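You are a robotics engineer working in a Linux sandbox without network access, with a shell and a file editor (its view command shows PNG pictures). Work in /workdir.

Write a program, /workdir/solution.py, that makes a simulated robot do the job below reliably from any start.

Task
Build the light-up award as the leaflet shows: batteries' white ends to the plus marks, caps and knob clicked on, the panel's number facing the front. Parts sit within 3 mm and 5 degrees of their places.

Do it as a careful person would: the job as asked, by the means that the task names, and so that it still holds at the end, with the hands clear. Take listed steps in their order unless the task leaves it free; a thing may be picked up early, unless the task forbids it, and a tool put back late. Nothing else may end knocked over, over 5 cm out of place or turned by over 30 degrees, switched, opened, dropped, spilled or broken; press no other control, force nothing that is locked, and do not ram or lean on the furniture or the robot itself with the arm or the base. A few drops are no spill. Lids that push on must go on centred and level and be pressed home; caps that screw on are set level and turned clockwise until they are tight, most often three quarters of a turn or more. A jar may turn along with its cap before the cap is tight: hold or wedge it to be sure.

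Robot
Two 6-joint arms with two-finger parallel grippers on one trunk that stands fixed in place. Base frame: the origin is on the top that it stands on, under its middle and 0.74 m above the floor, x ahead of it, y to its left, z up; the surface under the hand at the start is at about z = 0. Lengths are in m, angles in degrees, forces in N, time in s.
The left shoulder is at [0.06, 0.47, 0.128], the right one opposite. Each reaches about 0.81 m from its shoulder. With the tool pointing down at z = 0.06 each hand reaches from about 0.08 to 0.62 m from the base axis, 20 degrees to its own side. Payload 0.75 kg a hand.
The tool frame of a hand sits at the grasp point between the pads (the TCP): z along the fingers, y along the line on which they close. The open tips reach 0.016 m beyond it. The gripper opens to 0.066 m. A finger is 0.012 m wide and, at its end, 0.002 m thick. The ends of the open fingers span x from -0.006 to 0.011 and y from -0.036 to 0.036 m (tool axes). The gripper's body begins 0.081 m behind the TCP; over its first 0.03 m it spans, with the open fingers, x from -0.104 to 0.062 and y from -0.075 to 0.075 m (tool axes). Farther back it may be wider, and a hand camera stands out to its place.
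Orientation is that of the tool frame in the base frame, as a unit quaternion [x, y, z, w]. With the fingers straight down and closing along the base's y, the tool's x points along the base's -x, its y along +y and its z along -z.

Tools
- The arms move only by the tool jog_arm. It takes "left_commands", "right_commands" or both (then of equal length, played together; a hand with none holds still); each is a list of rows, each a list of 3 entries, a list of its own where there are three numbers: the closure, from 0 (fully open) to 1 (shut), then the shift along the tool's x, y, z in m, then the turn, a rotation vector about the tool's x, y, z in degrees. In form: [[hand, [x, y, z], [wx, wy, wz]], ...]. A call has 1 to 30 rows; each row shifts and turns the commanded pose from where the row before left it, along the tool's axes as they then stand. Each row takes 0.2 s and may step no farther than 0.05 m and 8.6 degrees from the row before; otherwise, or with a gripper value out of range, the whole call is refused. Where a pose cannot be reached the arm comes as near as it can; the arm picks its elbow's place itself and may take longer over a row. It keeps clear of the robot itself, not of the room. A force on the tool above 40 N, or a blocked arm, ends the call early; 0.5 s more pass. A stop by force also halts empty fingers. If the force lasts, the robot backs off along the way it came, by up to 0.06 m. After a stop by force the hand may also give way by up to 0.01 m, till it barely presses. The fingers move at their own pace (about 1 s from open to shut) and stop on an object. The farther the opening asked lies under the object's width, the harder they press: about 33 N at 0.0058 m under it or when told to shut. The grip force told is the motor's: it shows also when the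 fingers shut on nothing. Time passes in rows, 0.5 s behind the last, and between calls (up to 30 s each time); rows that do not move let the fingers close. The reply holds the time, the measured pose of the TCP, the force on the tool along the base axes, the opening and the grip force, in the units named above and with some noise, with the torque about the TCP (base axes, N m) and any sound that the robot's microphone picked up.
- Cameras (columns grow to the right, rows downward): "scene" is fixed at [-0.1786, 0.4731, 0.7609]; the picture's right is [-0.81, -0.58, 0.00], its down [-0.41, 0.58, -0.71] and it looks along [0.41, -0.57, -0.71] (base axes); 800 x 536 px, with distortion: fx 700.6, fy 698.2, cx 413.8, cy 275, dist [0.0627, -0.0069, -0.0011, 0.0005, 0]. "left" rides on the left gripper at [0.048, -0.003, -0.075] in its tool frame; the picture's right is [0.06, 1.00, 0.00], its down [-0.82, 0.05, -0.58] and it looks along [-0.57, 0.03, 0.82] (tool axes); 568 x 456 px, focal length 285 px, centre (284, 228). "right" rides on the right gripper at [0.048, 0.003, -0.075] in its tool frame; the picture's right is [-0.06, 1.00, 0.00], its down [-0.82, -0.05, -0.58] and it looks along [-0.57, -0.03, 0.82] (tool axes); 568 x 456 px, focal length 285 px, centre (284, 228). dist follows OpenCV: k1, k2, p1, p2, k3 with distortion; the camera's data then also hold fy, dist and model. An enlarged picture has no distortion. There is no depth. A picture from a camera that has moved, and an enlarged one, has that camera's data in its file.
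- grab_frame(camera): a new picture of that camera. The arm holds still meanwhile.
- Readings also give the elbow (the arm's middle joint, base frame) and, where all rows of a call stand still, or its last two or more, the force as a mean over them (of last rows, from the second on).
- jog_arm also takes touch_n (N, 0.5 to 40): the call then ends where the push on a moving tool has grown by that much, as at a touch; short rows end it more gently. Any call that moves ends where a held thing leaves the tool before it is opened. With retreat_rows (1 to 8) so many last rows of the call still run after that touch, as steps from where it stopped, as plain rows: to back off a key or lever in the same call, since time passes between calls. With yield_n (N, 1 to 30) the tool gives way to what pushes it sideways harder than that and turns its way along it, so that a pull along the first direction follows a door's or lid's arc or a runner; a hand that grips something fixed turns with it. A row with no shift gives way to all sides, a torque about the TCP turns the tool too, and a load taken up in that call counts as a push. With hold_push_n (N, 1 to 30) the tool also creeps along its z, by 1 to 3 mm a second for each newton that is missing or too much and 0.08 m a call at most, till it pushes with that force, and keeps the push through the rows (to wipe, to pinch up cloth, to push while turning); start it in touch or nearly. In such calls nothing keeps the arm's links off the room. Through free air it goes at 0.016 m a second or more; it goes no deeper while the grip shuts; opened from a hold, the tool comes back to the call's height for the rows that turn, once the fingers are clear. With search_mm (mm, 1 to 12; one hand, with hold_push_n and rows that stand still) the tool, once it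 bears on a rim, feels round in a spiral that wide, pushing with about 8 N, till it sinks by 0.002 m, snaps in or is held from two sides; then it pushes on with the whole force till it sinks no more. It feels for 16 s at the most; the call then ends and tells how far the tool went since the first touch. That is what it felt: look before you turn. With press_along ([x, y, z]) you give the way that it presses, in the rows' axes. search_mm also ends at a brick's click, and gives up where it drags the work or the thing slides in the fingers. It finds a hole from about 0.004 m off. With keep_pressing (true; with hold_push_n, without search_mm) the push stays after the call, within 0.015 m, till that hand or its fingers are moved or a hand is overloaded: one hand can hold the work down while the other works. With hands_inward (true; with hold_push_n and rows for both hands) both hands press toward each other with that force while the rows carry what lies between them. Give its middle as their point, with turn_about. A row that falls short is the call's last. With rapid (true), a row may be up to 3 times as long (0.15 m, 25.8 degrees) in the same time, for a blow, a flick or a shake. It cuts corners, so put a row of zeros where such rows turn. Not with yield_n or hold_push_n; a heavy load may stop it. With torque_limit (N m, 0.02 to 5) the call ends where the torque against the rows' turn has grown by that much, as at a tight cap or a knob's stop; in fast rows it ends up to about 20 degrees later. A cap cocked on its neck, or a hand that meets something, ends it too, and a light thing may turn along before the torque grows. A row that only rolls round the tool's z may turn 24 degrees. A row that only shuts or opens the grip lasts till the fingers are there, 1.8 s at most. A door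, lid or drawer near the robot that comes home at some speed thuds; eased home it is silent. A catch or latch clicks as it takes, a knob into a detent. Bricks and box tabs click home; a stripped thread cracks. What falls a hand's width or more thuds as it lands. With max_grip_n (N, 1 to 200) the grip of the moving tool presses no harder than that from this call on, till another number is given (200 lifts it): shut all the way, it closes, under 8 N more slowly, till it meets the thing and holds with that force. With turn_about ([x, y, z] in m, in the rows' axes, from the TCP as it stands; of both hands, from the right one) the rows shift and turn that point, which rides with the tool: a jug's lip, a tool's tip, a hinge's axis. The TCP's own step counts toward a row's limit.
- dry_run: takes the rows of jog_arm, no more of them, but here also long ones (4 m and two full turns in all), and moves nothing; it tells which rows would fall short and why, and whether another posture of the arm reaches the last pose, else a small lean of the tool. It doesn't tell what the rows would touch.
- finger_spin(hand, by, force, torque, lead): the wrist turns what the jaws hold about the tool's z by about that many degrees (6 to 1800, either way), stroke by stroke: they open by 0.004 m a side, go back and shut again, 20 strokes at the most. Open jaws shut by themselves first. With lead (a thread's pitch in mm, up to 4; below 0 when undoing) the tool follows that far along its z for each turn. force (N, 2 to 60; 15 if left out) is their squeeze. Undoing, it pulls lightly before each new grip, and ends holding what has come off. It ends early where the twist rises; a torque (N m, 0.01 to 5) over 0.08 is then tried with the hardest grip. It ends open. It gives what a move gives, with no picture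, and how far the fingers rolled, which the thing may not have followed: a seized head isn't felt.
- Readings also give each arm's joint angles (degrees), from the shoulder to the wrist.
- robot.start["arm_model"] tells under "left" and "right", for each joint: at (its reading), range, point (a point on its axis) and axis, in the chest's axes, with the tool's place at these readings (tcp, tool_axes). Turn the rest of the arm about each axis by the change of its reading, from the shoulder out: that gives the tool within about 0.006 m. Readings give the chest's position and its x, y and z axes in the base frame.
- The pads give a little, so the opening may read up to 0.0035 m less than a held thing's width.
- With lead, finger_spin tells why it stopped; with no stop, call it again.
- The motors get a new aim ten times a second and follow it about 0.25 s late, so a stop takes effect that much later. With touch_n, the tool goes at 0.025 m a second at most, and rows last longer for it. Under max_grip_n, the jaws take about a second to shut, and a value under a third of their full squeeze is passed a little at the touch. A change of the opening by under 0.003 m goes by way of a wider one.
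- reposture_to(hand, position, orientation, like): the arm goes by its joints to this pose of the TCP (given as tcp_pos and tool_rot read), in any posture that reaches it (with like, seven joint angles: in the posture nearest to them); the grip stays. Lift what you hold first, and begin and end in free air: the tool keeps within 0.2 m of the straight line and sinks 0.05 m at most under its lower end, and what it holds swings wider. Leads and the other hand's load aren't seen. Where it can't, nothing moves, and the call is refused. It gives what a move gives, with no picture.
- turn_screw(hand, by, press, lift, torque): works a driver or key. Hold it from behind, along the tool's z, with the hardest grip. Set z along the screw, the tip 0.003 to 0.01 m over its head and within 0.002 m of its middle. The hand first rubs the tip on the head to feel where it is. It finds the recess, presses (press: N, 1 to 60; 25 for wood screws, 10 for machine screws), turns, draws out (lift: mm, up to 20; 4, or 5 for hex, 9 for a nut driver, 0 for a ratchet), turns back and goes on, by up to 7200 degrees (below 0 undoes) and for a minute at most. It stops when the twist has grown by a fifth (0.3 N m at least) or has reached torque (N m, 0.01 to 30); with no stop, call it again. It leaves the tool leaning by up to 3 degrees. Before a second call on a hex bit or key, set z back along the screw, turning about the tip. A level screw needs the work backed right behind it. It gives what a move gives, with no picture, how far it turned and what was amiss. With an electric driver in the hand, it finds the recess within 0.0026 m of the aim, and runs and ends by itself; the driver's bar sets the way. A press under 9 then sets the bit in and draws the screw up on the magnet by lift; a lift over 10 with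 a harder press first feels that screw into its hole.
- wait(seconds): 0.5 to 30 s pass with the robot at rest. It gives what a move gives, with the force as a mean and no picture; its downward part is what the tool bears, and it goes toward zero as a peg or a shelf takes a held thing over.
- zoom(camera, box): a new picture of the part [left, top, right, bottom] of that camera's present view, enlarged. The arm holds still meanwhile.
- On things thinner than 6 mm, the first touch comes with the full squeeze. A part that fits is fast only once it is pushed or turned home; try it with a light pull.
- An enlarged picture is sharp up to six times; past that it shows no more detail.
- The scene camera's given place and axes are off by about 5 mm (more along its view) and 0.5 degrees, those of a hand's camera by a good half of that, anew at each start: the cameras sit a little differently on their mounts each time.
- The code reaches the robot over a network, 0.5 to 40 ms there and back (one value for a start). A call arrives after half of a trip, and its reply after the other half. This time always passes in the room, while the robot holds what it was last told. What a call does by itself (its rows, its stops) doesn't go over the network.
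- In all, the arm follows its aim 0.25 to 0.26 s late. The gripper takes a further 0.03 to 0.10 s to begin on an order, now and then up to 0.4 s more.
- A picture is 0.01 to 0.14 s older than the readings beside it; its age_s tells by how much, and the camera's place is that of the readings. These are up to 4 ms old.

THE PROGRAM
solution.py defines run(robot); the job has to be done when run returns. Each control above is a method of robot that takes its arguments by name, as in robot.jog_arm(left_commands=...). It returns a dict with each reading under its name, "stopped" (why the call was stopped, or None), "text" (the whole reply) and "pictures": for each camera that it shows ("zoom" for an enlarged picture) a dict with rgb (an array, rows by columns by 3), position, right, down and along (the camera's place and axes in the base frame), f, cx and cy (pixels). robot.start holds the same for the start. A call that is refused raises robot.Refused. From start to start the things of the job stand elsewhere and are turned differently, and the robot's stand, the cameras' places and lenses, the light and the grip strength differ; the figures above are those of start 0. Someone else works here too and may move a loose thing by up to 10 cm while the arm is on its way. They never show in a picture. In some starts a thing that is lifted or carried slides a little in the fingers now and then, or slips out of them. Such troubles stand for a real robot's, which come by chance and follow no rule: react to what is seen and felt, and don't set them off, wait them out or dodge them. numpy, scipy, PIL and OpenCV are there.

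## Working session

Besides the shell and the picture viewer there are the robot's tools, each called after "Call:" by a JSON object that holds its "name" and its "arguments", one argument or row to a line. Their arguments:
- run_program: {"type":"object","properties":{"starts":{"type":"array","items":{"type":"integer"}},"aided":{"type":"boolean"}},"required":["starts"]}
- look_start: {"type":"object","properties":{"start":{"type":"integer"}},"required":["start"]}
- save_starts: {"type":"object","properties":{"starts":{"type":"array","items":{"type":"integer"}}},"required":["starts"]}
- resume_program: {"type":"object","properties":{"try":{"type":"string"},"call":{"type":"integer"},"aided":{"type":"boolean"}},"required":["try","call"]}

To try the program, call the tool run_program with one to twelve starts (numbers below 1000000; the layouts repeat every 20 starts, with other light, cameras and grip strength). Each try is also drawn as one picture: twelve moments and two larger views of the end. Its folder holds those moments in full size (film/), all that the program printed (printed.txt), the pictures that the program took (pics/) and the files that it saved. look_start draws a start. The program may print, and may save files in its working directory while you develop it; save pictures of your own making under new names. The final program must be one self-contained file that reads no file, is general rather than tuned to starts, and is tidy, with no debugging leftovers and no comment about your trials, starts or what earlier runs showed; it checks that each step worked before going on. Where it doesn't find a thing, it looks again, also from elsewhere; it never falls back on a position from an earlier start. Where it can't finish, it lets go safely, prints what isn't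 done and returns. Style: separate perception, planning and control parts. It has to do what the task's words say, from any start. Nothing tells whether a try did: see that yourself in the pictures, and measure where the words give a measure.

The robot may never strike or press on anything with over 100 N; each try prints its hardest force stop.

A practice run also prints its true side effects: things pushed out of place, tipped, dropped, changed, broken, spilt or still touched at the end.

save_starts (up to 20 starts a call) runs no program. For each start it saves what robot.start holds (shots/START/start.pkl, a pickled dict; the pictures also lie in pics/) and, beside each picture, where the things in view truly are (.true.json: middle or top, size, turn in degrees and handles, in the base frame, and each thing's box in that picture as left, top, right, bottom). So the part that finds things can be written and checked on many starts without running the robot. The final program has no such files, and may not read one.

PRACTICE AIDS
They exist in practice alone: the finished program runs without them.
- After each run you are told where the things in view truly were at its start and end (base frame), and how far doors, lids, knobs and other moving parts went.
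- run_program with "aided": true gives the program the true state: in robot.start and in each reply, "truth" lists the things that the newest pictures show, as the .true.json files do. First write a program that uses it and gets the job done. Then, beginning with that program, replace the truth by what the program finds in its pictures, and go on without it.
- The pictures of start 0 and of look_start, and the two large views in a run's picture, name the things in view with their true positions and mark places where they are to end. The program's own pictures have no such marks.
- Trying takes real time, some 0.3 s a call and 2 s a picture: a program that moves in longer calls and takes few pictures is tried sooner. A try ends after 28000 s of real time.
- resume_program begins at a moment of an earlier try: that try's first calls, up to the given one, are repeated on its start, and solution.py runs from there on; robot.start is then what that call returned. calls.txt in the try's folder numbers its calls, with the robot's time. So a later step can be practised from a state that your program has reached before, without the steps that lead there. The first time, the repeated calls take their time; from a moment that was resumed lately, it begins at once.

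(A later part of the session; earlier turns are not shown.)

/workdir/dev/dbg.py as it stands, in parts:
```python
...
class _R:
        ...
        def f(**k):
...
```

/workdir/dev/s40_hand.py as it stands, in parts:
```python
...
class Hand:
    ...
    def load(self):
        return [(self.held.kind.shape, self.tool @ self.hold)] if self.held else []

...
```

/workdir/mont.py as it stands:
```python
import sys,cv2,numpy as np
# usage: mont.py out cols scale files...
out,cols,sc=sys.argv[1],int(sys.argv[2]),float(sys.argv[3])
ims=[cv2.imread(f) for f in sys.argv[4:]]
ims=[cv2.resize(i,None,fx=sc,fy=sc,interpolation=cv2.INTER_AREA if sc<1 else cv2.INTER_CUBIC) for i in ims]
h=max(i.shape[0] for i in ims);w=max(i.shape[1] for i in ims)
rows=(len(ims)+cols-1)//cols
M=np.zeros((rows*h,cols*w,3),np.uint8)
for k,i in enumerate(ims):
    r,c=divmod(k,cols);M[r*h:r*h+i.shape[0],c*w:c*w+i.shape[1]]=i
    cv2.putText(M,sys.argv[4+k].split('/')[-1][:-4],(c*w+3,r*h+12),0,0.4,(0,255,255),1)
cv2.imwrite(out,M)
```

```bash
cd /workdir/runs && grep -v "follow\|open_to" 010_start115/log.txt | head -24; echo; grep -n "INSTALL" 010_start103/log.txt; awk '/INSTALL/{f=1} f' 010_start103/log.txt | head -150 | cut -c1-150
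```

```text
[2] NEWKEY right joints allow a turn about the tool's z of [160.0, -190.0]
[6] NEWKEY taken 
[39] cal 1 rms 0.69 [255.31  -3.03  15.  ]
[44] cal 3 rms 0.88 [256.51  -3.45  15.  ]
[56] cal 8 rms 1.00 [257.15  -3.89  15.  ]
[64] cal 10 rms 1.01 [257.27  -3.82  15.  ]
[75] cal 15 rms 1.02 [258.79  -4.4   15.  ]
[75] at leaflet [477.  79.   9.]
[75] at LED bar [359.  94.  11.]
[75] at battery [264. 229.  20.]
[75] at battery [442. 145.  15.]
[75] at cover [ 334. -179.   21.]
[75] at cap [ 199. -263.   12.]
[75] at cap [ 197. -213.   11.]
[75] at knob [ 204. -326.   16.]
[75] at panel [395. 245.  15.]
[75] INSTALL LED bar [18.  0.  6.] cpu 26
[75] SETBACK no hand can get at the LED bar
[75] Traceback (most recent call last):
  File "solution.py", line 1954, in run
    try: _run(_R(robot))
         ~~~~^^^^^^^^^^^
  File "solution.py", line 1879, in run
    Builder(robot).build()

57:[75] INSTALL LED bar [18.  0.  6.] cpu 24
114:[112] INSTALL battery [-18.   27.5  15. ] cpu 26
[75] INSTALL LED bar [18.  0.  6.] cpu 24
[75] PICK LED bar left tilt 0 cost 0.4 [370.35  62.76  13.21]
[76]     l open_to [181.5  37.7 227.7] b -3.8 w 28.1
[77]     l follow [371.3  71.6  71.9] b -4.6 w 28.1
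[78] NEWKEY 1.47 times; it has an f, cx and cy of its own 
[78]   fit#1 bar sup 1.00 n 130 d [ 0.6  0.1 -0.5 -1.7  0.3 -0.3] sd [0.36 0.1  0.42]
[79]     l follow [373.3  70.3  58.1] b -0.8 w 28.1
[80]     l follow [373.2  72.4  33.1] b 0.3 w 28.1
[80]   aimed True [-1.41 -0.72 -0.06 -0.19  0.01 -0.29]
[81]     l shut [373.3  72.3  32.6] b 2.8 w 13.0
[82]     l follow [372.3  73.7  52.8] b -8.1 w 13.0 part [109.3  66.3  17.9]
[83] NEWKEY 1.29 times; it has an f, cx and cy of its own 
[83]   fit#2 bar sup 0.75 n 108 d [-0.3 -1.4 -0.2  0.4  0.  -0. ] sd [0.24 1.12 0.41]
[83]   hold [-10.85  -0.14  20.25]
[84]     l follow [279.2   9.5  72.4] b -0.4 w 13.0 part [17.4  0.5 37.2]
[85]   fit#3 bar sup 0.91 n 115 d [-0.1  1.1  0.7 -0.2 -0.  -0.2] sd [0.24 0.86 0.33]
[85]   hold [-9.75 -0.27 19.57]
[86]   fit#4 base sup 0.85 n 354 d [ 0.9 -0.   0.5  0.3  0.3 -0. ] sd [0.07 0.06 0.09]
[86]   REL [17.8   1.31 37.17] [-0.3 -0.9  0.1]
[87]     l follow [280.    6.8  51.5] b -0.6 w 13.0 part [16.6 -0.7 16.5]
[88]   fit#5 bar sup 0.96 n 111 d [-0.   0.8  0.1 -0.5  0.   0. ] sd [0.24 0.84 0.32]
[88]   hold [-8.94 -0.3  19.46]
[89]   fit#6 base sup 0.85 n 323 d [ 0.1 -0.3  0.2 -0.1 -0.1  0.1] sd [0.06 0.05 0.07]
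[89]   REL [18.26 -0.46 16.3 ] [-0.4  0.1 -0.4]
[89]   aimed True [ 0.03 -0.16  0.2   0.07 -0.26  0.35]
[90]   fit#7 bar sup 0.99 n 106 d [ 0.   0.4  0.1 -0.2  0.   0. ] sd [0.24 0.83 0.32]
[90]   hold [-8.55 -0.3  19.37]
[91]   fit#8 base sup 0.84 n 322 d [ 0.   0.1 -0.   0.  -0.   0. ] sd [0.06 0.05 0.07]
[91]   REL [18.26 -0.03 16.27] [-0.6  0.1 -0.4]
[92]     l aim [280.3   7.   47.4] b -6.8 w 13.0 part [16.9  0.9 12.3]
[93]     l aim [281.2   6.8  47.6] b -4.3 w 13.0 part [17.8  0.7 12.5]
[94]     l aim [282.2   5.2  49.3] b -3.2 w 13.0 part [18.9 -1.  14.2]
[95]     l aim [282.2   6.1  49.5] b -6.6 w 13.0 part [18.8 -0.1 14.4]
[96]     l aim [282.1   6.   49.8] b -5.7 w 13.0 part [18.8 -0.1 14.7]
[97]     l aim [281.9   5.8  50. ] b -5.1 w 13.0 part [18.6 -0.3 14.9]
[97]   aimed True [-0.43 -0.07 -0.44  0.17 -0.15  0.03]
[98]     l sink [281.1   5.8  50. ] b -3.2 w 13.0 part [17.7 -0.4 14.9]
[99]     l sink [280.8   5.7  49.8] b -1.8 w 13.0 part [17.4 -0.5 14.7]
[100]     l sink [280.7   5.9  48.4] b -1.0 w 13.0 part [17.4 -0.3 13.3]
[101]     l sink [279.9   7.   44.3] b -4.6 w 13.0 part [16.5  1.   9.2]
[102]     l sink [279.9   7.3  43.3] b -3.0 w 13.0 part [16.5  1.3  8.2]
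[103]   fit#9 bar sup 0.99 n 106 d [-0.   0.2 -0.3 -0.5  0.   0. ] sd [0.24 0.83 0.34]
[103]   hold [-8.36 -0.33 19.62]
[104]   fit#10 base sup 0.83 n 295 d [-0.2 -0.1 -0.1 -0.   0.1 -0. ] sd [0.05 0.05 0.06]
[104]   REL [18.15  0.69  7.67] [-0.   0.1  0. ]
[105]     l push_down [280.3   6.3  41.2] b 2.1 w 13.0 part [17.1  0.7  5.9]
[106]     l push_down [280.2   6.   39.8] b 1.5 w 13.0 part [17.   0.2  4.5]
[107]     l push_down [280.3   6.   39.1] b 6.7 w 13.0 part [17.1  0.3  3.8]
[108]   fit#11 bar sup 0.99 n 106 d [-0.  -1.1 -0.1 -1.3 -0.   0.1] sd [0.24 0.82 0.35]
[108]   hold [-9.46 -0.38 19.67]
[109]   fit#12 base sup 0.79 n 286 d [-0.   0.1  0.   0.   0.   0. ] sd [0.05 0.05 0.06]
[109]   REL [18.65 -1.74  3.48] [-1.7 -0.1  0.1]
[110]     l open_to [280.7   6.5  36.3] b 2.2 w 21.9
[111]     l follow [280.9   8.2  71. ] b -7.9 w 21.9
[112]   fit#13 base sup 0.90 n 431 d [ 0.2  0.2 -0.1 -0.   0.1 -0.1] sd [0.06 0.05 0.08]
[112]   fit#14 bar sup 1.00 n 134 d [ 0.5 -1.3 -2.8 -2.   0.4  0.3] sd [0.64 0.13 0.56]
[112] CHECK [-0.    0.   -0.    0.03 -0.01  0.  ]
[112] INSTALL battery [-18.   27.5  15. ] cpu 26
[112] PICK battery left tilt 0 cost 0.3 [138.92 -49.57  23.91]
[113]     l open_to [281.2   7.6  74.7] b -6.3 w 27.8
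[114]     l follow [144.1 -49.4  73.9] b -5.0 w 27.8
[115] NEWKEY 2.32 times; it has an f, cx and cy of its own 
[115]   fit#15 battery sup 0.91 n 144 d [-0.2 -1.1  0.4 -0.   0.5 -0.7] sd [0.03 0.07 0.21]
[116]     l follow [143.4 -52.2  56.3] b 0.4 w 27.8
[117]     l follow [142.3 -52.5  39.1] b -0.0 w 27.8
[118]     l aim [142.1 -51.5  34.7] b -2.2 w 27.8
[119]     l aim [142.1 -50.   34.8] b -4.9 w 27.8
[120]     l aim [142.  -49.7  35.8] b -6.3 w 27.8
[121]     l aim [142.2 -52.   35.8] b -1.6 w 27.8
[121]   aimed True [-0.14  1.07  0.58 -0.09 -0.03 -0.4 ]
[122]     l shut [142.5 -52.6  35.6] b -1.7 w 13.2
[123]     l follow [142.6 -51.7  55. ] b -8.4 w 13.2 part [-123.3  -49.3   28.8]
[124] NEWKEY 2.37 times; it has an f, cx and cy of its own 
[124]   fit#16 battery sup 0.87 n 115 d [-0.3 -0.3 -0.1  0.1 -0.1  0.4] sd [0.03 0.06 0.14]
[124]   hold [ 4.24 -0.35 11.32]
[125]     l follow [245.   20.3  75.9] b -2.5 w 13.2 part [-17.2  26.4  49.6]
[126] NEWKEY 2.36 times; it has an f, cx and cy of its own 
[126]   fit#17 battery sup 0.83 n 115 d [-0.1  0.   0.1 -0.1  0.  -0.1] sd [0.03 0.05 0.13]
[126]   hold [ 4.26 -0.48 11.24]
[127]   fit#18 base sup 0.86 n 392 d [ 1.  -1.7  0.1  0.5  0.2  0. ] sd [0.07 0.09 0.09]
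[127]   REL [-16.94  27.59  49.18] [-0.7 -0.2 -0.2]
[128]     l follow [244.   17.8  57.4] b -1.0 w 13.2 part [-19.6  26.1  30.8]
[129]   fit#19 battery sup 0.93 n 114 d [ 0.2  1.   1.9  2.7 -0.  -0. ] sd [0.03 0.09 0.17]
[129]   hold [ 5.29 -0.3   9.33]
[130]   fit#20 base sup 0.82 n 399 d [-0.2  1.   0.5 -0.4  0.4 -0. ] sd [0.06 0.05 0.07]
[130]   REL [-17.96  24.64  32.32] [ 3.2 -0.3 -0.1]
[131]     l aim [244.2  20.1  49.5] b -0.6 w 13.2 part [-19.1  27.6  24.1]
[132]     l aim [244.2  21.   50.2] b -3.1 w 13.2 part [-19.2  28.4  24.8]
[133]     l aim [245.5  21.   52.9] b -7.0 w 13.2 part [-17.9  28.4  27.5]
[134]     l aim [245.9  20.7  53.9] b -7.6 w 13.2 part [-17.5  28.   28.5]
[135]     l aim [244.9  19.2  56.1] b -5.2 w 13.2 part [-18.4  26.5  30.7]
[136]     l aim [246.2  17.9  56.6] b -2.3 w 13.2 part [-17.2  25.1  31.1]
[137]     l aim [245.4  20.7  56.3] b -4.7 w 13.2 part [-18.   28.1  30.8]
[138]     l aim [245.5  20.6  56.5] b -6.0 w 13.2 part [-17.9  28.   31. ]
[138]   aimed False [ 0.29 -1.44 -2.01  0.02 -0.07 -0.14]
[139] NEWKEY 2.33 times; it has an f, cx and cy of its own 
[139]   fit#21 battery sup 0.66 n 112 d [ 0.  -0.5  0.5 -2.6  0.   1. ] sd [0.03 0.08 0.21]
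[139]   hold [ 4.79 -0.28  8.87]
[140]   fit#22 base sup 0.92 n 387 d [ 0.2 -0.2 -0.1  0.1  0.1 -0.3] sd [0.06 0.06 0.07]
[140]   REL [-16.95  26.77  31.67] [-3.2 -0.5  1.3]
[141]     l aim [244.6  21.9  54.2] b -6.5 w 13.2 part [-19.2  29.3  29.4]
[142]     l aim [245.2  19.1  52.5] b -5.5 w 13.2 part [-18.5  26.5  27.8]
[143]     l aim [245.5  18.4  52.5] b -1.1 w 13.2 part [-18.2  25.9  27.8]
[144]     l aim [245.4  18.8  51.7] b 1.7 w 13.2 part [-18.3  26.3  27.1]
[145]     l aim [245.2  19.6  51.1] b 0.7 w 13.2 part [-18.4  27.1  26.5]
[146]     l aim [245.4  19.7  51. ] b -3.5 w 13.2 part [-18.3  27.2  26.4]
[146]   aimed True [ 0.35  0.05  0.62  0.07  0.16 -0.06]
[147]     l sink [245.4  19.7  50.9] b -1.1 w 13.2 part [-18.3  27.2  26.3]
[148]     l sink [245.2  19.8  50.5] b 2.2 w 13.2 part [-18.5  27.3  25.9]
[149]     l sink [245.2  19.7  50. ] b 3.3 w 13.2 part [-18.5  27.2  25.4]
[150]     l sink [245.1  19.7  48.5] b 2.7 w 13.2 part [-18.6  27.2  23.9]
[151]     l sink [245.1  19.7  48.5] b 6.5 w 13.2 part [-18.6  27.2  23.8]
[152] NEWKEY 2.31 times; it has an f, cx and cy of its own 
[152]   fit#23 battery sup 0.71 n 112 d [ 0.   1.6 -0.9 -3.7  0.1 -0.2] sd [0.03 0.05 0.21]
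[152]   hold [ 6.43 -0.28  9.76]
[153]   fit#24 base sup 0.86 n 406 d [ 0.5 -0.8  0.   0.  -0.   0. ] sd [0.06 0.05 0.06]
[153]   REL [-17.63  28.65  22.94] [-3.8 -0.  -0.4]
[154]     l follow [246.2  18.5  53.2] b -7.3 w 13.2 part [-18.   29.1  28.1]
[155] NEWKEY 2.28 times; it has an f, cx and cy of its own 
[155]   fit#25 battery sup 0.88 n 114 d [-0.1  0.9  1.7 -5.9  0.  -0.4] sd [0.03 0.07 0.19]
[155]   hold [ 7.43 -0.39  8.18]
[156]   fit#26 base sup 0.84 n 404 d [-0.  -1.1  2.8  0.2  2.9  0.3] sd [0.06 0.05 0.06]
[156]   REL [-17.79  30.62  26.02] [-5.8 -3.  -1. ]
[157]     l aim [245.5  14.7  57.3] b -7.2 w 13.2 part [-20.6  28.2  30.7]
[158]     l aim [247.2  13.   55.4] b -6.8 w 13.2 part [-18.8  26.4  28.9]
[159]     l aim [248.5  13.3  55.7] b -7.2 w 13.2 part [-17.6  26.7  29.3]
[160]     l aim [248.2  13.5  55. ] b -4.4 w 13.2 part [-17.7  27.   28.7]
[160]   aimed True [-0.27 -0.01  0.38  0.06 -0.02  0.27]
[161] NEWKEY 2.21 times; it has an f, cx and cy of its own 
[161]   fit#27 battery sup 0.95 n 114 d [-0.2 -1.1 -2.  -0.3 -0.   0.5] sd [0.04 0.03 0.15]
[161]   hold [ 5.97 -0.42  9.92]
[162]   fit#28 base sup 0.92 n 414 d [-0.2  1.2 -2.7 -0.2 -2.6 -0.1] sd [0.05 0.04 0.06]
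[162]   REL [-15.01  23.72  29.9 ] [-0.5  2.3  0.3]
[163]     l aim [246.8  16.3  50.8] b 1.3 w 13.2 part [-17.4  27.3  26. ]
[164]     l aim [246.7  16.5  50.8] b -0.6 w 13.2 part [-17.5  27.5  25.9]
[165]     l aim [246.5  16.4  50.8] b -4.3 w 13.2 part [-17.7  27.5  25.9]
[165]   aimed True [-0.22 -0.13  1.07  0.15  0.13 -0.07]
[166]     l sink [245.6  17.4  50. ] b -0.9 w 13.2 part [-18.7  28.4  25.1]
[167]     l sink [245.4  17.3  49. ] b 1.8 w 13.2 part [-18.8  28.3  24.1]
[168]     l sink [245.3  17.2  49. ] b -4.3 w 13.2 part [-18.9  28.2  24.2]
[169]     l sink [245.2  17.2  49. ] b 0.7 w 13.2 part [-18.9  28.3  24.1]
[170]     l sink [245.1  17.3  48.6] b 2.2 w 13.2 part [-19.1  28.4  23.8]
[171]     l sink [244.9  17.1  47.5] b 1.2 w 13.2 part [-19.2  28.2  22.7]
[172]     l sink [244.8  17.1  47.3] b 5.1 w 13.2 part [-19.3  28.2  22.5]
[173]   fit#29 battery sup 0.78 n 98 d [ 0.1 -0.   0.7 -0.9 -0.  -0.1] sd [0.03 0.07 0.23]
[173]   hold [ 6.1  -0.31  9.18]
[174]   fit#30 base sup 0.87 n 395 d [-0.   0.1  0.3 -0.  -0.2  0. ] sd [0.05 0.04 0.06]
[174]   REL [-17.75  27.59  23.38] [-0.7 -0.2 -0.1]
[175]     l follow [245.6  17.2  51.5] b -8.1 w 13.2 part [-18.5  28.4  27.4]
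[176] NEWKEY 2.26 times; it has an f, cx and cy of its own 
```

```bash
cd /workdir/runs/010_start103/fits && python /workdir/mont.py /tmp/m.png 3 1 001.jpg 003.jpg 014.jpg 015.jpg 017.jpg 019.jpg 021.jpg 023.jpg 024.jpg
```

```text
(no output)
```

View /tmp/m.png

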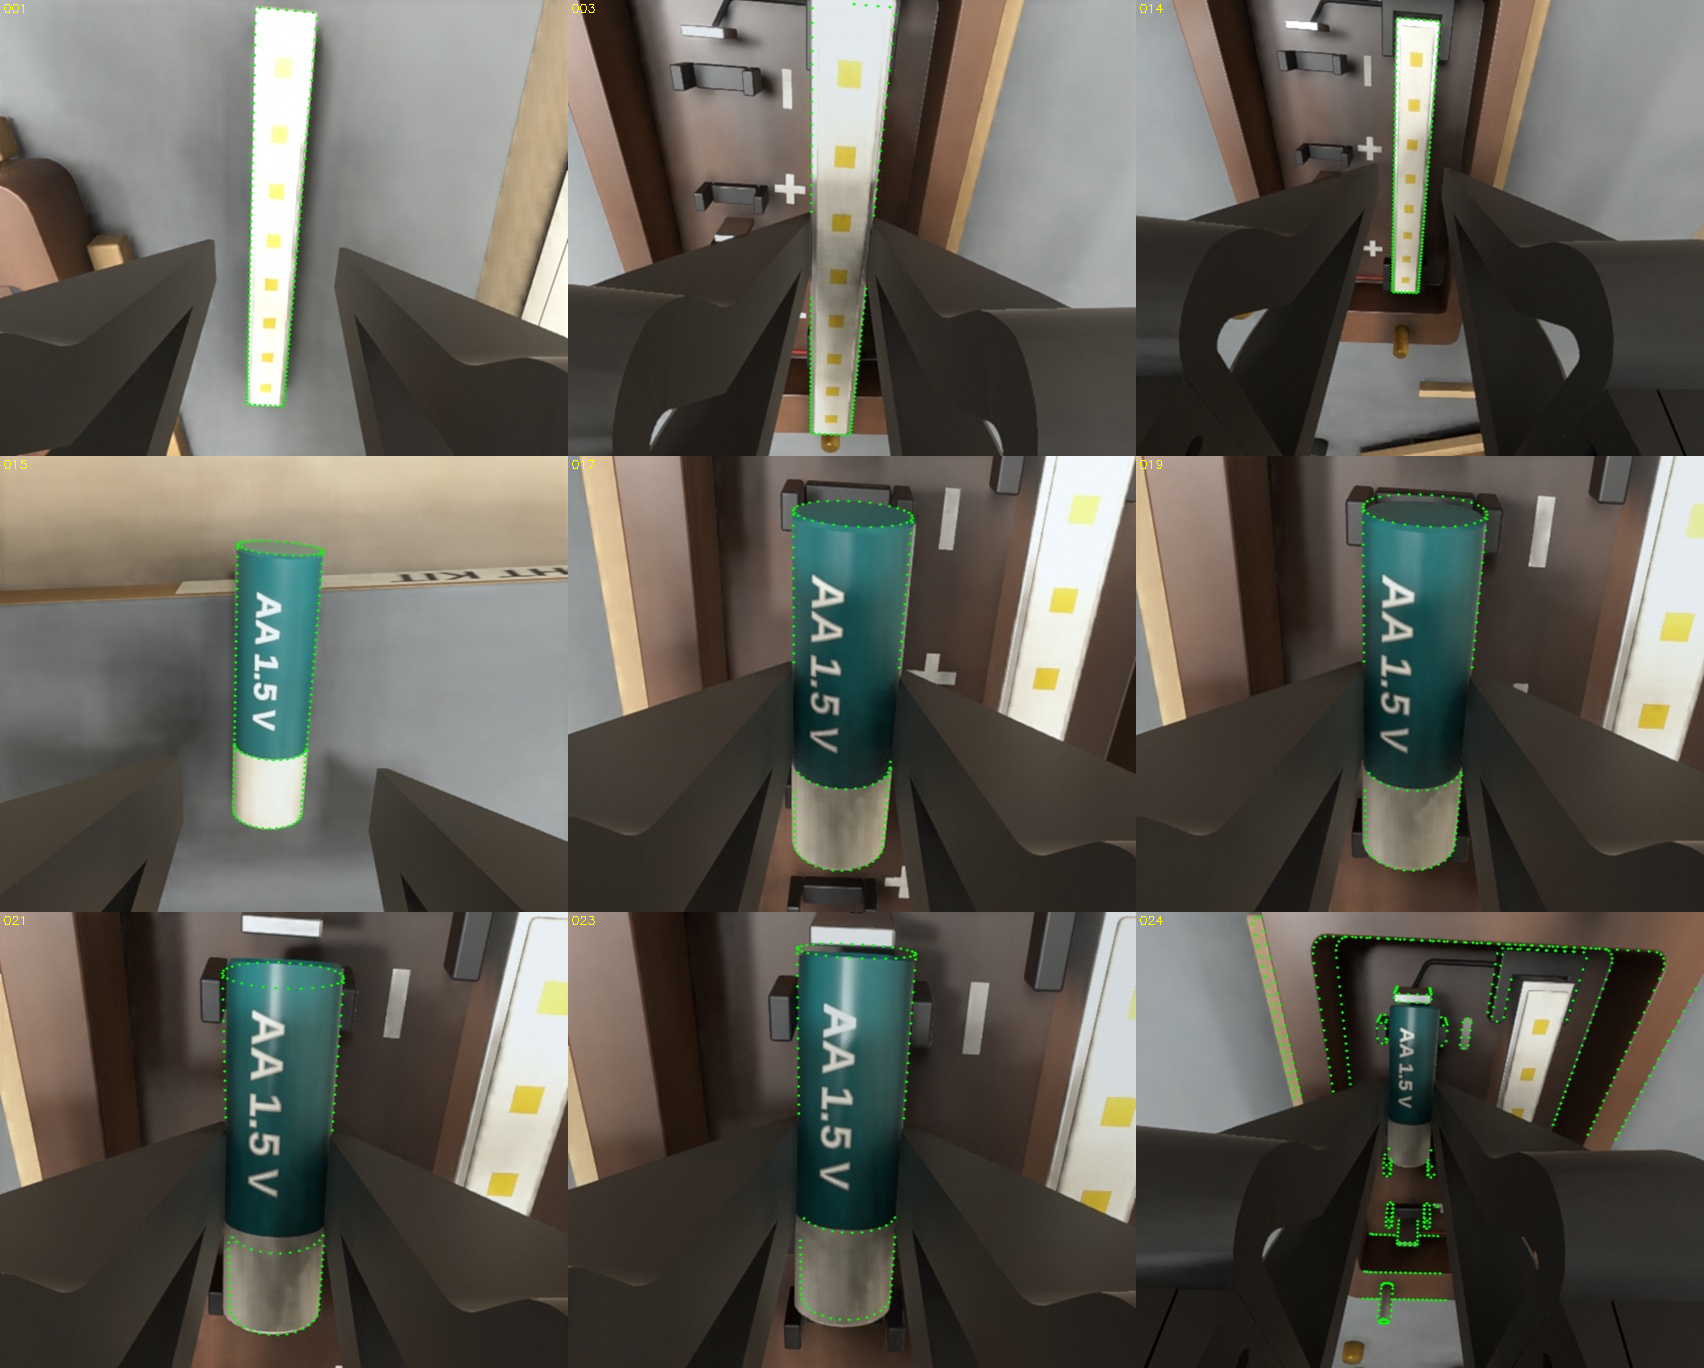

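```bash
cd /workdir/runs/010_start103 && grep -A75 "^\[176\]" log.txt | grep "sink\|REL\|aimed" | head -40 | cut -c1-120; cd /workdir && python - <<'E'
import cv2,glob
fs=sorted(glob.glob('/workdir/runs/010_start103/pics/*.png'));print(len(fs),[f.split('/')[-1] for f in fs[-32:]])
E
```

```text
[177]   REL [-17.84  27.61  24.03] [ 0.3 -2.9 -0.1]
[185]   aimed False [-0.21 -0.01 -2.09  0.66 -0.01  0.06]
[187]   REL [-15.56  26.71  35.57] [-5.4  2.3 -0.2]
[195]   aimed False [ 0.29 -0.76  1.54 -0.77 -0.27 -0.02]
[196]     l sink [246.2  15.1  47.4] b -5.1 w 13.2 part [-18.2  28.   25.4]
[197]     l sink [246.3  15.   47.4] b -0.9 w 13.2 part [-18.1  27.9  25.4]
[198]     l sink [246.2  15.   47.2] b -1.2 w 13.2 part [-18.2  27.9  25.2]
[199]     l sink [246.1  15.   47. ] b 3.4 w 13.2 part [-18.3  27.9  25. ]
[200]     l sink [246.1  15.1  46.6] b 4.0 w 13.2 part [-18.3  28.   24.6]
[202]   REL [-17.17  27.56  24.33] [-1.6  0.1  0.5]
[205]   REL [-17.48  27.65  31.38] [-4.  -0.1 -0.3]
[209]   aimed True [ 0.18  0.02 -1.51  0.11  0.12  0.02]
[211]   REL [-16.24  25.55  29.18] [-2.4 -0.5  0. ]
[214]   aimed True [-0.18 -0.26 -0.22  0.34 -0.28 -0.01]
[216]   REL [-16.13  26.96  28.12] [-3.4 -0.  -0.1]
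74 ['128_left.png', '132_zoom.png', '133_left.png', '137_left.png', '140_zoom.png', '150_zoom.png', '152_zoom.png', '153_left.png', '155_zoom.png', '156_left.png', '166_zoom.png', '167_left.png', '180_zoom.png', '181_left.png', '183_zoom.png', '184_left.png', '189_zoom.png', '190_left.png', '202_zoom.png', '203_left.png', '205_zoom.png', '206_left.png', '216_zoom.png', '217_left.png', '232_zoom.png', '233_left.png', '235_zoom.png', '236_left.png', '241_zoom.png', '242_left.png', '246_zoom.png', '247_left.png']
```

```bash
cd /workdir/runs/010_start103/fits && python - <<'E'
import pickle,cv2,numpy as np
im=lambda n:cv2.imdecode(pickle.load(open('%03d.pkl'%n,'rb'))['png'],1)[...,::-1]
g=lambda i:(255*(i/255.)**.6).astype(np.uint8)
a=cv2.resize(g(im(13))[0:300,100:330],None,fx=3,fy=3,interpolation=cv2.INTER_CUBIC)
b=cv2.resize(g(im(30))[40:340,170:400],None,fx=3,fy=3,interpolation=cv2.INTER_CUBIC)
cv2.imwrite('/tmp/m.png',np.hstack([a,b]))
E
```

```text
(no output)
```

View /tmp/m.png

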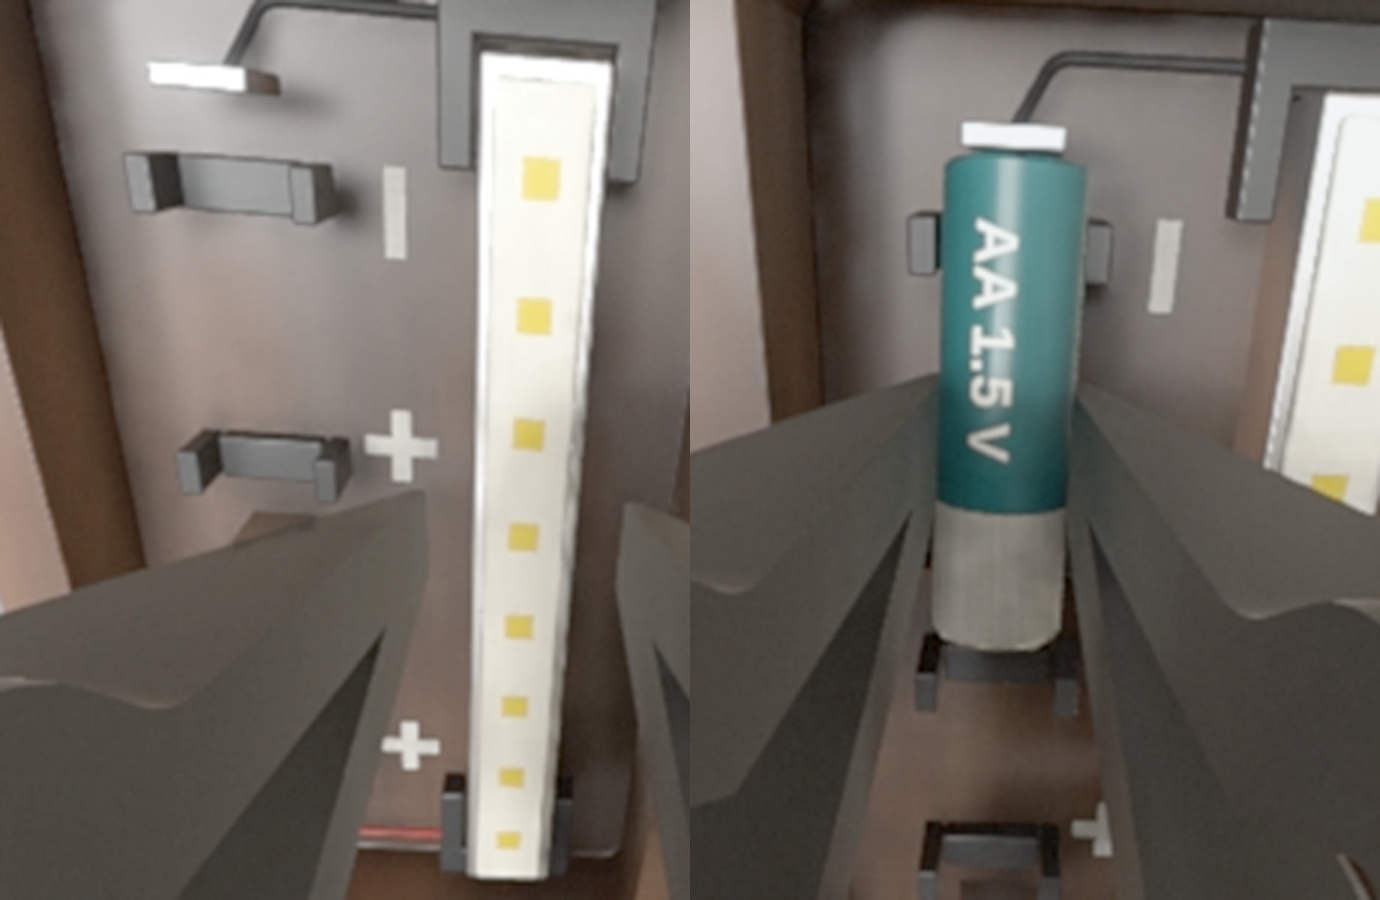

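```bash
cd /workdir; ls; ls dev; wc -l dev/s??_*.py dev/dbg.py; cat dev/mk.sh; cat dev/s00_head.py dev/s05_kin.py
```

```text
a.png
b.png
dev
log.txt
m0.png
m12.png
m16.png
m4.png
m8.png
mont.py
pics
runs
shots
solution.py
start0
P.pkl
ba.py
bm.py
bm2.py
dbg.py
final.py
fits.pkl
fits2.pkl
kin0.py
ld.py
mk.sh
p1.py
p2.py
p3.py
p4.py
p5.py
plot.py
probe2.py
probe3.py
probe_lib.py
rect.py
s00_head.py
s05_kin.py
s10_kit.py
s11_parts.py
s12_kinds.py
s20_fit.py
s22_find.py
s25_cal.py
s30_plan.py
s32_grasp.py
s40_hand.py
s50_crew.py
s55_gauge.py
s60_job.py
t1.py
t10.py
t11.py
t12.py
t13.py
t14.py
t15.py
t16.py
t17.py
t18.py
t19.py
t2.py
t20.py
t21.py
t22.py
t3.py
t30.py
t31.py
t32.py
t4.py
t5.py
t6.py
t7.py
tb.py
  253 dev/s00_head.py
   75 dev/s05_kin.py
   54 dev/s10_kit.py
  134 dev/s11_parts.py
  105 dev/s12_kinds.py
  244 dev/s20_fit.py
  148 dev/s22_find.py
   89 dev/s25_cal.py
  137 dev/s30_plan.py
   73 dev/s32_grasp.py
  194 dev/s40_hand.py
  130 dev/s50_crew.py
   82 dev/s55_gauge.py
  161 dev/s60_job.py
   78 dev/dbg.py
 1957 total
#!/bin/bash
cd /workdir/dev
cat s[0-9][0-9]_*.py > final.py
if [ "$1" = final ]; then cp final.py ../solution.py; else cat final.py dbg.py > ../solution.py; fi
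cd .. && python -c "import solution" && wc -l dev/final.py; rm -rf __pycache__
"""Builds the light-up award: LED bar, batteries, cover, caps, knob, panel.

The arms' readings are only roughly true, so every grasp and every insertion is steered by the hand's own camera,
in which 3-D edge models of the part and of its seat are fitted.

Sections: geometry, the kit and the hand (models), perception, planning, control, the job.
Units are metres and radians; the drawings of the parts are given in millimetres.
"""
import collections
import copy
import itertools
import math

import cv2
import numpy as np
from scipy.optimize import least_squares
from scipy.spatial import ConvexHull
from scipy.spatial.transform import Rotation

MM = 0.001
DEG = math.pi / 180


# ======================================================================================================================
# Geometry
# ======================================================================================================================

X_AXIS, Y_AXIS, Z_AXIS = np.eye(3)


def turn(vector):
    """Rotation matrix of a rotation vector."""
    return cv2.Rodrigues(np.asarray(vector, float))[0]


def turn_vector(rotation):
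    return Rotation.from_matrix(rotation).as_rotvec()


def rot_x(angle):
    return turn(X_AXIS * angle)


def rot_y(angle):
    return turn(Y_AXIS * angle)


def rot_z(angle):
    return turn(Z_AXIS * angle)


def pose(position=(0, 0, 0), rotation=None):
    result = np.eye(4)
    result[:3, 3] = position
    if rotation is not None:
        result[:3, :3] = rotation
    return result


def inverse(frame):
    return pose(-frame[:3, :3].T @ frame[:3, 3], frame[:3, :3].T)


def apply(frame, points):
    return np.asarray(points, float) @ frame[:3, :3].T + frame[:3, 3]


def shifted(frame, offset):
    """The frame moved by an offset given in its parent's axes."""
    return pose(frame[:3, 3] + offset, frame[:3, :3])


def raised(frame, height):
    return shifted(frame, Z_AXIS * height)


def stepped(frame, step):
    """The frame shifted and turned by six numbers, in its own axes."""
    return frame @ pose(step[:3], turn(step[3:]))


def step_between(first, second):
    between = inverse(first) @ second
    return np.r_[between[:3, 3], turn_vector(between[:3, :3])]


def difference(first, second, point=(0, 0, 0)):
    """From one frame to another: the shift of a point that rides with them, and the turn, in the parent's axes."""
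    return np.r_[apply(second, point) - apply(first, point), turn_vector(second[:3, :3] @ first[:3, :3].T)]


def blend(first, second, share):
    return stepped(first, step_between(first, second) * share)


def unit(vector):
    vector = np.asarray(vector, float)
    return vector / np.maximum(np.linalg.norm(vector, axis=-1, keepdims=True), 1e-12)


def heading(vector):
    return math.atan2(vector[1], vector[0])


def wrapped(angle):
    return (angle + math.pi) % (2 * math.pi) - math.pi


def angle_between(first, second):
    return math.acos(np.clip(unit(first) @ unit(second), -1, 1))


def turn_onto(first, second):
    """The least rotation that takes one direction onto another."""
    return turn(unit(np.cross(first, second)) * angle_between(first, second))


def rectangle(x0, x1, y0, y1):
    return np.array([[x0, y0], [x1, y0], [x1, y1], [x0, y1]], float)


def circle(x, y, radius, sides=24):
    angles = np.arange(sides) * 2 * math.pi / sides
    return np.c_[x + radius * np.cos(angles), y + radius * np.sin(angles)]


def rounded(x0, x1, y0, y1, radius):
    centres = rectangle(x0 + radius, x1 - radius, y0 + radius, y1 - radius)
    quarter = np.linspace(0, math.pi / 2, 6)
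    return np.vstack([centre + radius * np.c_[np.cos(quarter + start), np.sin(quarter + start)]
                      for centre, start in zip(centres, np.array([2, 3, 0, 1]) * math.pi / 2)])


class Solid:
    """A convex body, kept as the planes that bound it."""

    def __init__(self, corners):
        self.corners = np.asarray(corners, float)
        planes = ConvexHull(self.corners).equations
        self.planes = planes[np.unique(planes.round(6), axis=0, return_index=True)[1]]

    def skin(self, spacing):
        """Points spread over the body's surface."""
        points = []
        for first, second, third in self.corners[ConvexHull(self.corners).simplices]:
            count = math.ceil(max(np.linalg.norm([second - first, third - first, third - second], axis=1)) / spacing)
            points += [first + (along * (second - first) + across * (third - first)) / count
                       for along in range(count + 1) for across in range(count + 1 - along)]
        points = np.array(points)
        return np.vstack([self.corners, points[np.unique((points / spacing).round(), axis=0, return_index=True)[1]]])

    def ahead_of(self, place, depth):
        """The corners of that part of the placed body which lies beyond a depth along z."""
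        corners = apply(place, self.corners)
        far, near = corners[corners[:, 2] > depth], corners[corners[:, 2] <= depth]
        cuts = far[:, None] + (near - far[:, None]) * (far[:, None, 2:] - depth) / (far[:, None, 2:] - near[:, 2:])
        return np.vstack([far, cuts.reshape(-1, 3)])

    def gap(self, points):
        """A lower bound of each point's distance from the body; negative inside it."""
        return (points @ self.planes[:, :3].T + self.planes[:, 3]).max(axis=-1)

    def hides(self, eye, points, margin):
        """Which points are hidden from the eye by the body grown by the margin."""
        at_eye = self.planes[:, :3] @ eye + self.planes[:, 3] - margin
        rate = (points - eye) @ self.planes[:, :3].T
        rate[np.abs(rate) < 1e-12] = 1e-12
        crossing = -at_eye / rate
        enters = np.where(rate < 0, crossing, 0).max(axis=1)
        leaves = np.where(rate > 0, crossing, 1).min(axis=1)
        return np.maximum(enters, 0) < np.minimum(leaves, 1)


class Shape:
    """A thing's drawing: the edges that pictures show of it, and the solids that hide them or are in the way."""

    def __init__(self, spacing=2.0):
        self.spacing = spacing
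        self.edges = np.zeros((0, 14))      # point, tangent, the two faces' normals, outline only, weight
        self.solids = []

    def edge(self, start, end, normals, outline_only=False, weight=1.0):
        start, end = np.asarray(start, float), np.asarray(end, float)
        length = np.linalg.norm(end - start)
        count = max(1, round(length / self.spacing))
        points = start + np.outer((np.arange(count) + 0.5) / count, end - start)
        rest = np.r_[unit(end - start), normals[0], normals[1], outline_only,
                     weight * min(1.0, length / count / self.spacing)]
        self.edges = np.vstack([self.edges, np.c_[points * MM, np.tile(rest, (count, 1))]])

    def ring(self, outline, z, facing=1, pocket=False, weight=1.0, frame=np.eye(3)):
        """The edge between a level face (facing up or down) and the wall along a counter-clockwise outline."""
        for start, end in zip(outline, np.roll(outline, -1, axis=0)):
            wall = unit([end[1] - start[1], start[0] - end[0], 0]) * (-1 if pocket else 1)
            self.edge(frame @ [*start, z], frame @ [*end, z], (frame @ wall, frame @ Z_AXIS * facing), weight=weight)

    def uprights(self, outline, z0, z1, weight=1.0, frame=np.eye(3)):
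        sides = np.roll(outline, -1, axis=0) - outline
        walls = unit(np.c_[sides[:, 1], -sides[:, 0], np.zeros(len(sides))]) @ frame.T
        for corner, before, after in zip(outline, np.roll(walls, 1, axis=0), walls):
            self.edge(frame @ [*corner, z0], frame @ [*corner, z1], (before, after), before @ after > 0.7, weight)

    def solid(self, outline, z0, z1, frame=np.eye(3)):
        self.solids.append(Solid([frame @ [x, y, z] * MM for x, y in outline for z in (z0, z1)]))

    def block(self, x0, x1, y0, y1, z0, z1):
        self.solid(rectangle(x0, x1, y0, y1), z0, z1)

    def prism(self, outline, z0, z1, weight=1.0, foot=1.0, frame=np.eye(3)):
        self.ring(outline, z1, weight=weight, frame=frame)
        if foot:
            self.ring(outline, z0, facing=-1, weight=weight * foot, frame=frame)
        self.uprights(outline, z0, z1, weight, frame)
        self.solid(outline, z0, z1, frame)

    def lathe(self, profile, sharp, weights=None, frame=np.eye(3), sides=32):
        """A convex body of revolution from (radius, z) pairs, bottom first; sharp lists those that show as a crease."""
        profile = np.array(profile, float)
        slopes = np.diff(np.vstack([[0, profile[0, 1]], profile, [0, profile[-1, 1]]]), axis=0)
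        weights = np.ones(len(profile)) if weights is None else weights

        def spun(angle, radius, z):
            return frame @ [radius * math.cos(angle), radius * math.sin(angle), z]

        def normal(angle, index):
            return unit(spun(angle, slopes[index, 1], -slopes[index, 0]))

        step = 2 * math.pi / sides
        for angle, (index, point) in itertools.product(np.arange(sides) * step, enumerate(profile)):
            self.edge(spun(angle, *point), spun(angle + step, *point),
                      (normal(angle + step / 2, index), normal(angle + step / 2, index + 1)),
                      index not in sharp, weights[index])
            if index:
                self.edge(spun(angle, *profile[index - 1]), spun(angle, *point),
                          (normal(angle - step / 2, index), normal(angle + step / 2, index)), True, weights[index - 1])
        self.solids.append(Solid([spun(angle, *point) * MM for angle in np.arange(12) * math.pi / 6
                                  for point in profile]))

    def corners(self):
        return np.vstack([solid.corners for solid in self.solids])

    def skin(self, spacing):
        return np.vstack([solid.skin(spacing) for solid in self.solids])

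    def seen_edges(self, eye):
        """The rows of the edges that show from a point in the shape's own frame."""
        to_eye = eye - self.edges[:, :3]
        first = (to_eye * self.edges[:, 6:9]).sum(axis=1) > 0
        second = (to_eye * self.edges[:, 9:12]).sum(axis=1) > 0
        edges = self.edges[np.where(self.edges[:, 12] > 0, first != second, first | second)]
        for solid in self.solids:
            edges = edges[~solid.hides(eye, edges[:, :3], -0.15 * MM)]
        return edges


class Arm:
    """One arm's joints (waist, shoulder, elbow, forearm roll, wrist pitch, wrist roll; signed as the right arm's),
    and its calibration: what to add to the joints' readings, and where the camera sits on the tool."""

    UPPER_ARM = np.array([0.0595, 0.0, 0.3])
    FOREARM = 0.3
    WRIST = 0.1997
    LOWEST = np.array([-170, -100, 14, -170, -100, -170]) * DEG
    HIGHEST = np.array([170, 66, 170, 170, 122, 170]) * DEG

    def __init__(self, side, start):
        self.side = side
        self.signs = np.array([-1, 1, 1, -1, 1, -1]) if side == 'left' else np.ones(6)
        self.shoulder = np.array(start['arm_model'][side]['point'][1]) + np.round(start['chest position'], 3)
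        self.offsets = np.zeros(6)
        self.mount = np.eye(4)

    def from_reading(self, angles):
        return np.delete(angles, 2) * DEG * self.signs

    def chain(self, joints):
        """Where each joint is, where its axis points, and the tool's pose."""
        waist = rot_z(joints[0])
        upper = waist @ rot_y(joints[1])
        fore = upper @ rot_y(joints[2])
        rolled = fore @ rot_z(joints[3])
        tool = rolled @ rot_y(joints[4]) @ rot_z(joints[5])
        elbow = self.shoulder + upper @ self.UPPER_ARM
        wrist = elbow + fore[:, 2] * self.FOREARM
        points = np.array([self.shoulder, self.shoulder, elbow, wrist, wrist, wrist])
        axes = np.array([Z_AXIS, waist[:, 1], waist[:, 1], fore[:, 2], rolled[:, 1], tool[:, 2]])
        return points, axes, pose(wrist + tool[:, 2] * self.WRIST, tool)

    def tool(self, joints):
        return self.chain(joints)[2]

    def rates(self, joints, point=(0, 0, 0)):
        """How a point that rides with the tool shifts, and how the tool turns, for a unit turn of each joint."""
        points, axes, tool = self.chain(joints)
        return np.vstack([np.cross(axes, apply(tool, point) - points).T, axes.T])

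    def refined(self, joints, tool, trust):
        """Joint angles corrected to agree with a reading of the tool's pose."""
        rates = self.rates(joints)
        weighted = rates.T @ trust
        return joints + np.linalg.solve(weighted @ rates + np.eye(6) / (0.04 * DEG) ** 2,
                                        weighted @ difference(self.tool(joints), tool))

    def solve(self, tool):
        """The elbow-up joints for a tool pose, or None where the arm is too short; limits are not looked at."""
        wrist = tool[:3, 3] - tool[:3, 2] * self.WRIST - self.shoulder
        upper, crank = np.linalg.norm(self.UPPER_ARM), math.atan2(self.UPPER_ARM[0], self.UPPER_ARM[2])
        cosine = (wrist @ wrist - upper ** 2 - self.FOREARM ** 2) / (2 * upper * self.FOREARM)
        if abs(cosine) > 1:
            return None
        bend = math.acos(cosine)
        lean = (math.atan2(math.hypot(*wrist[:2]), wrist[2])
                - math.atan2(self.FOREARM * math.sin(bend), upper + self.FOREARM * cosine))
        hand = (rot_z(heading(wrist)) @ rot_y(lean + bend)).T @ tool[:3, :3]
        return np.array([heading(wrist), lean - crank, bend + crank, heading(hand[:, 2]),
                         math.acos(np.clip(hand[2, 2], -1, 1)), math.atan2(hand[2, 1], -hand[2, 0])])

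    def leeway(self, joints):
        """How far the joint nearest to a limit is from it; below zero where the pose is out of reach."""
        if joints is None:
            return -1.0
        read = joints - self.offsets
        straight_wrist, straight_elbow = read[4] - 20 * DEG, read[2] - 26 * DEG
        return min((read - self.LOWEST).min(), (self.HIGHEST - read).min(), straight_wrist, straight_elbow)

    def reach(self, tool, leeway=0.0):
        joints = self.solve(tool)
        return joints if self.leeway(joints) >= leeway else None
```

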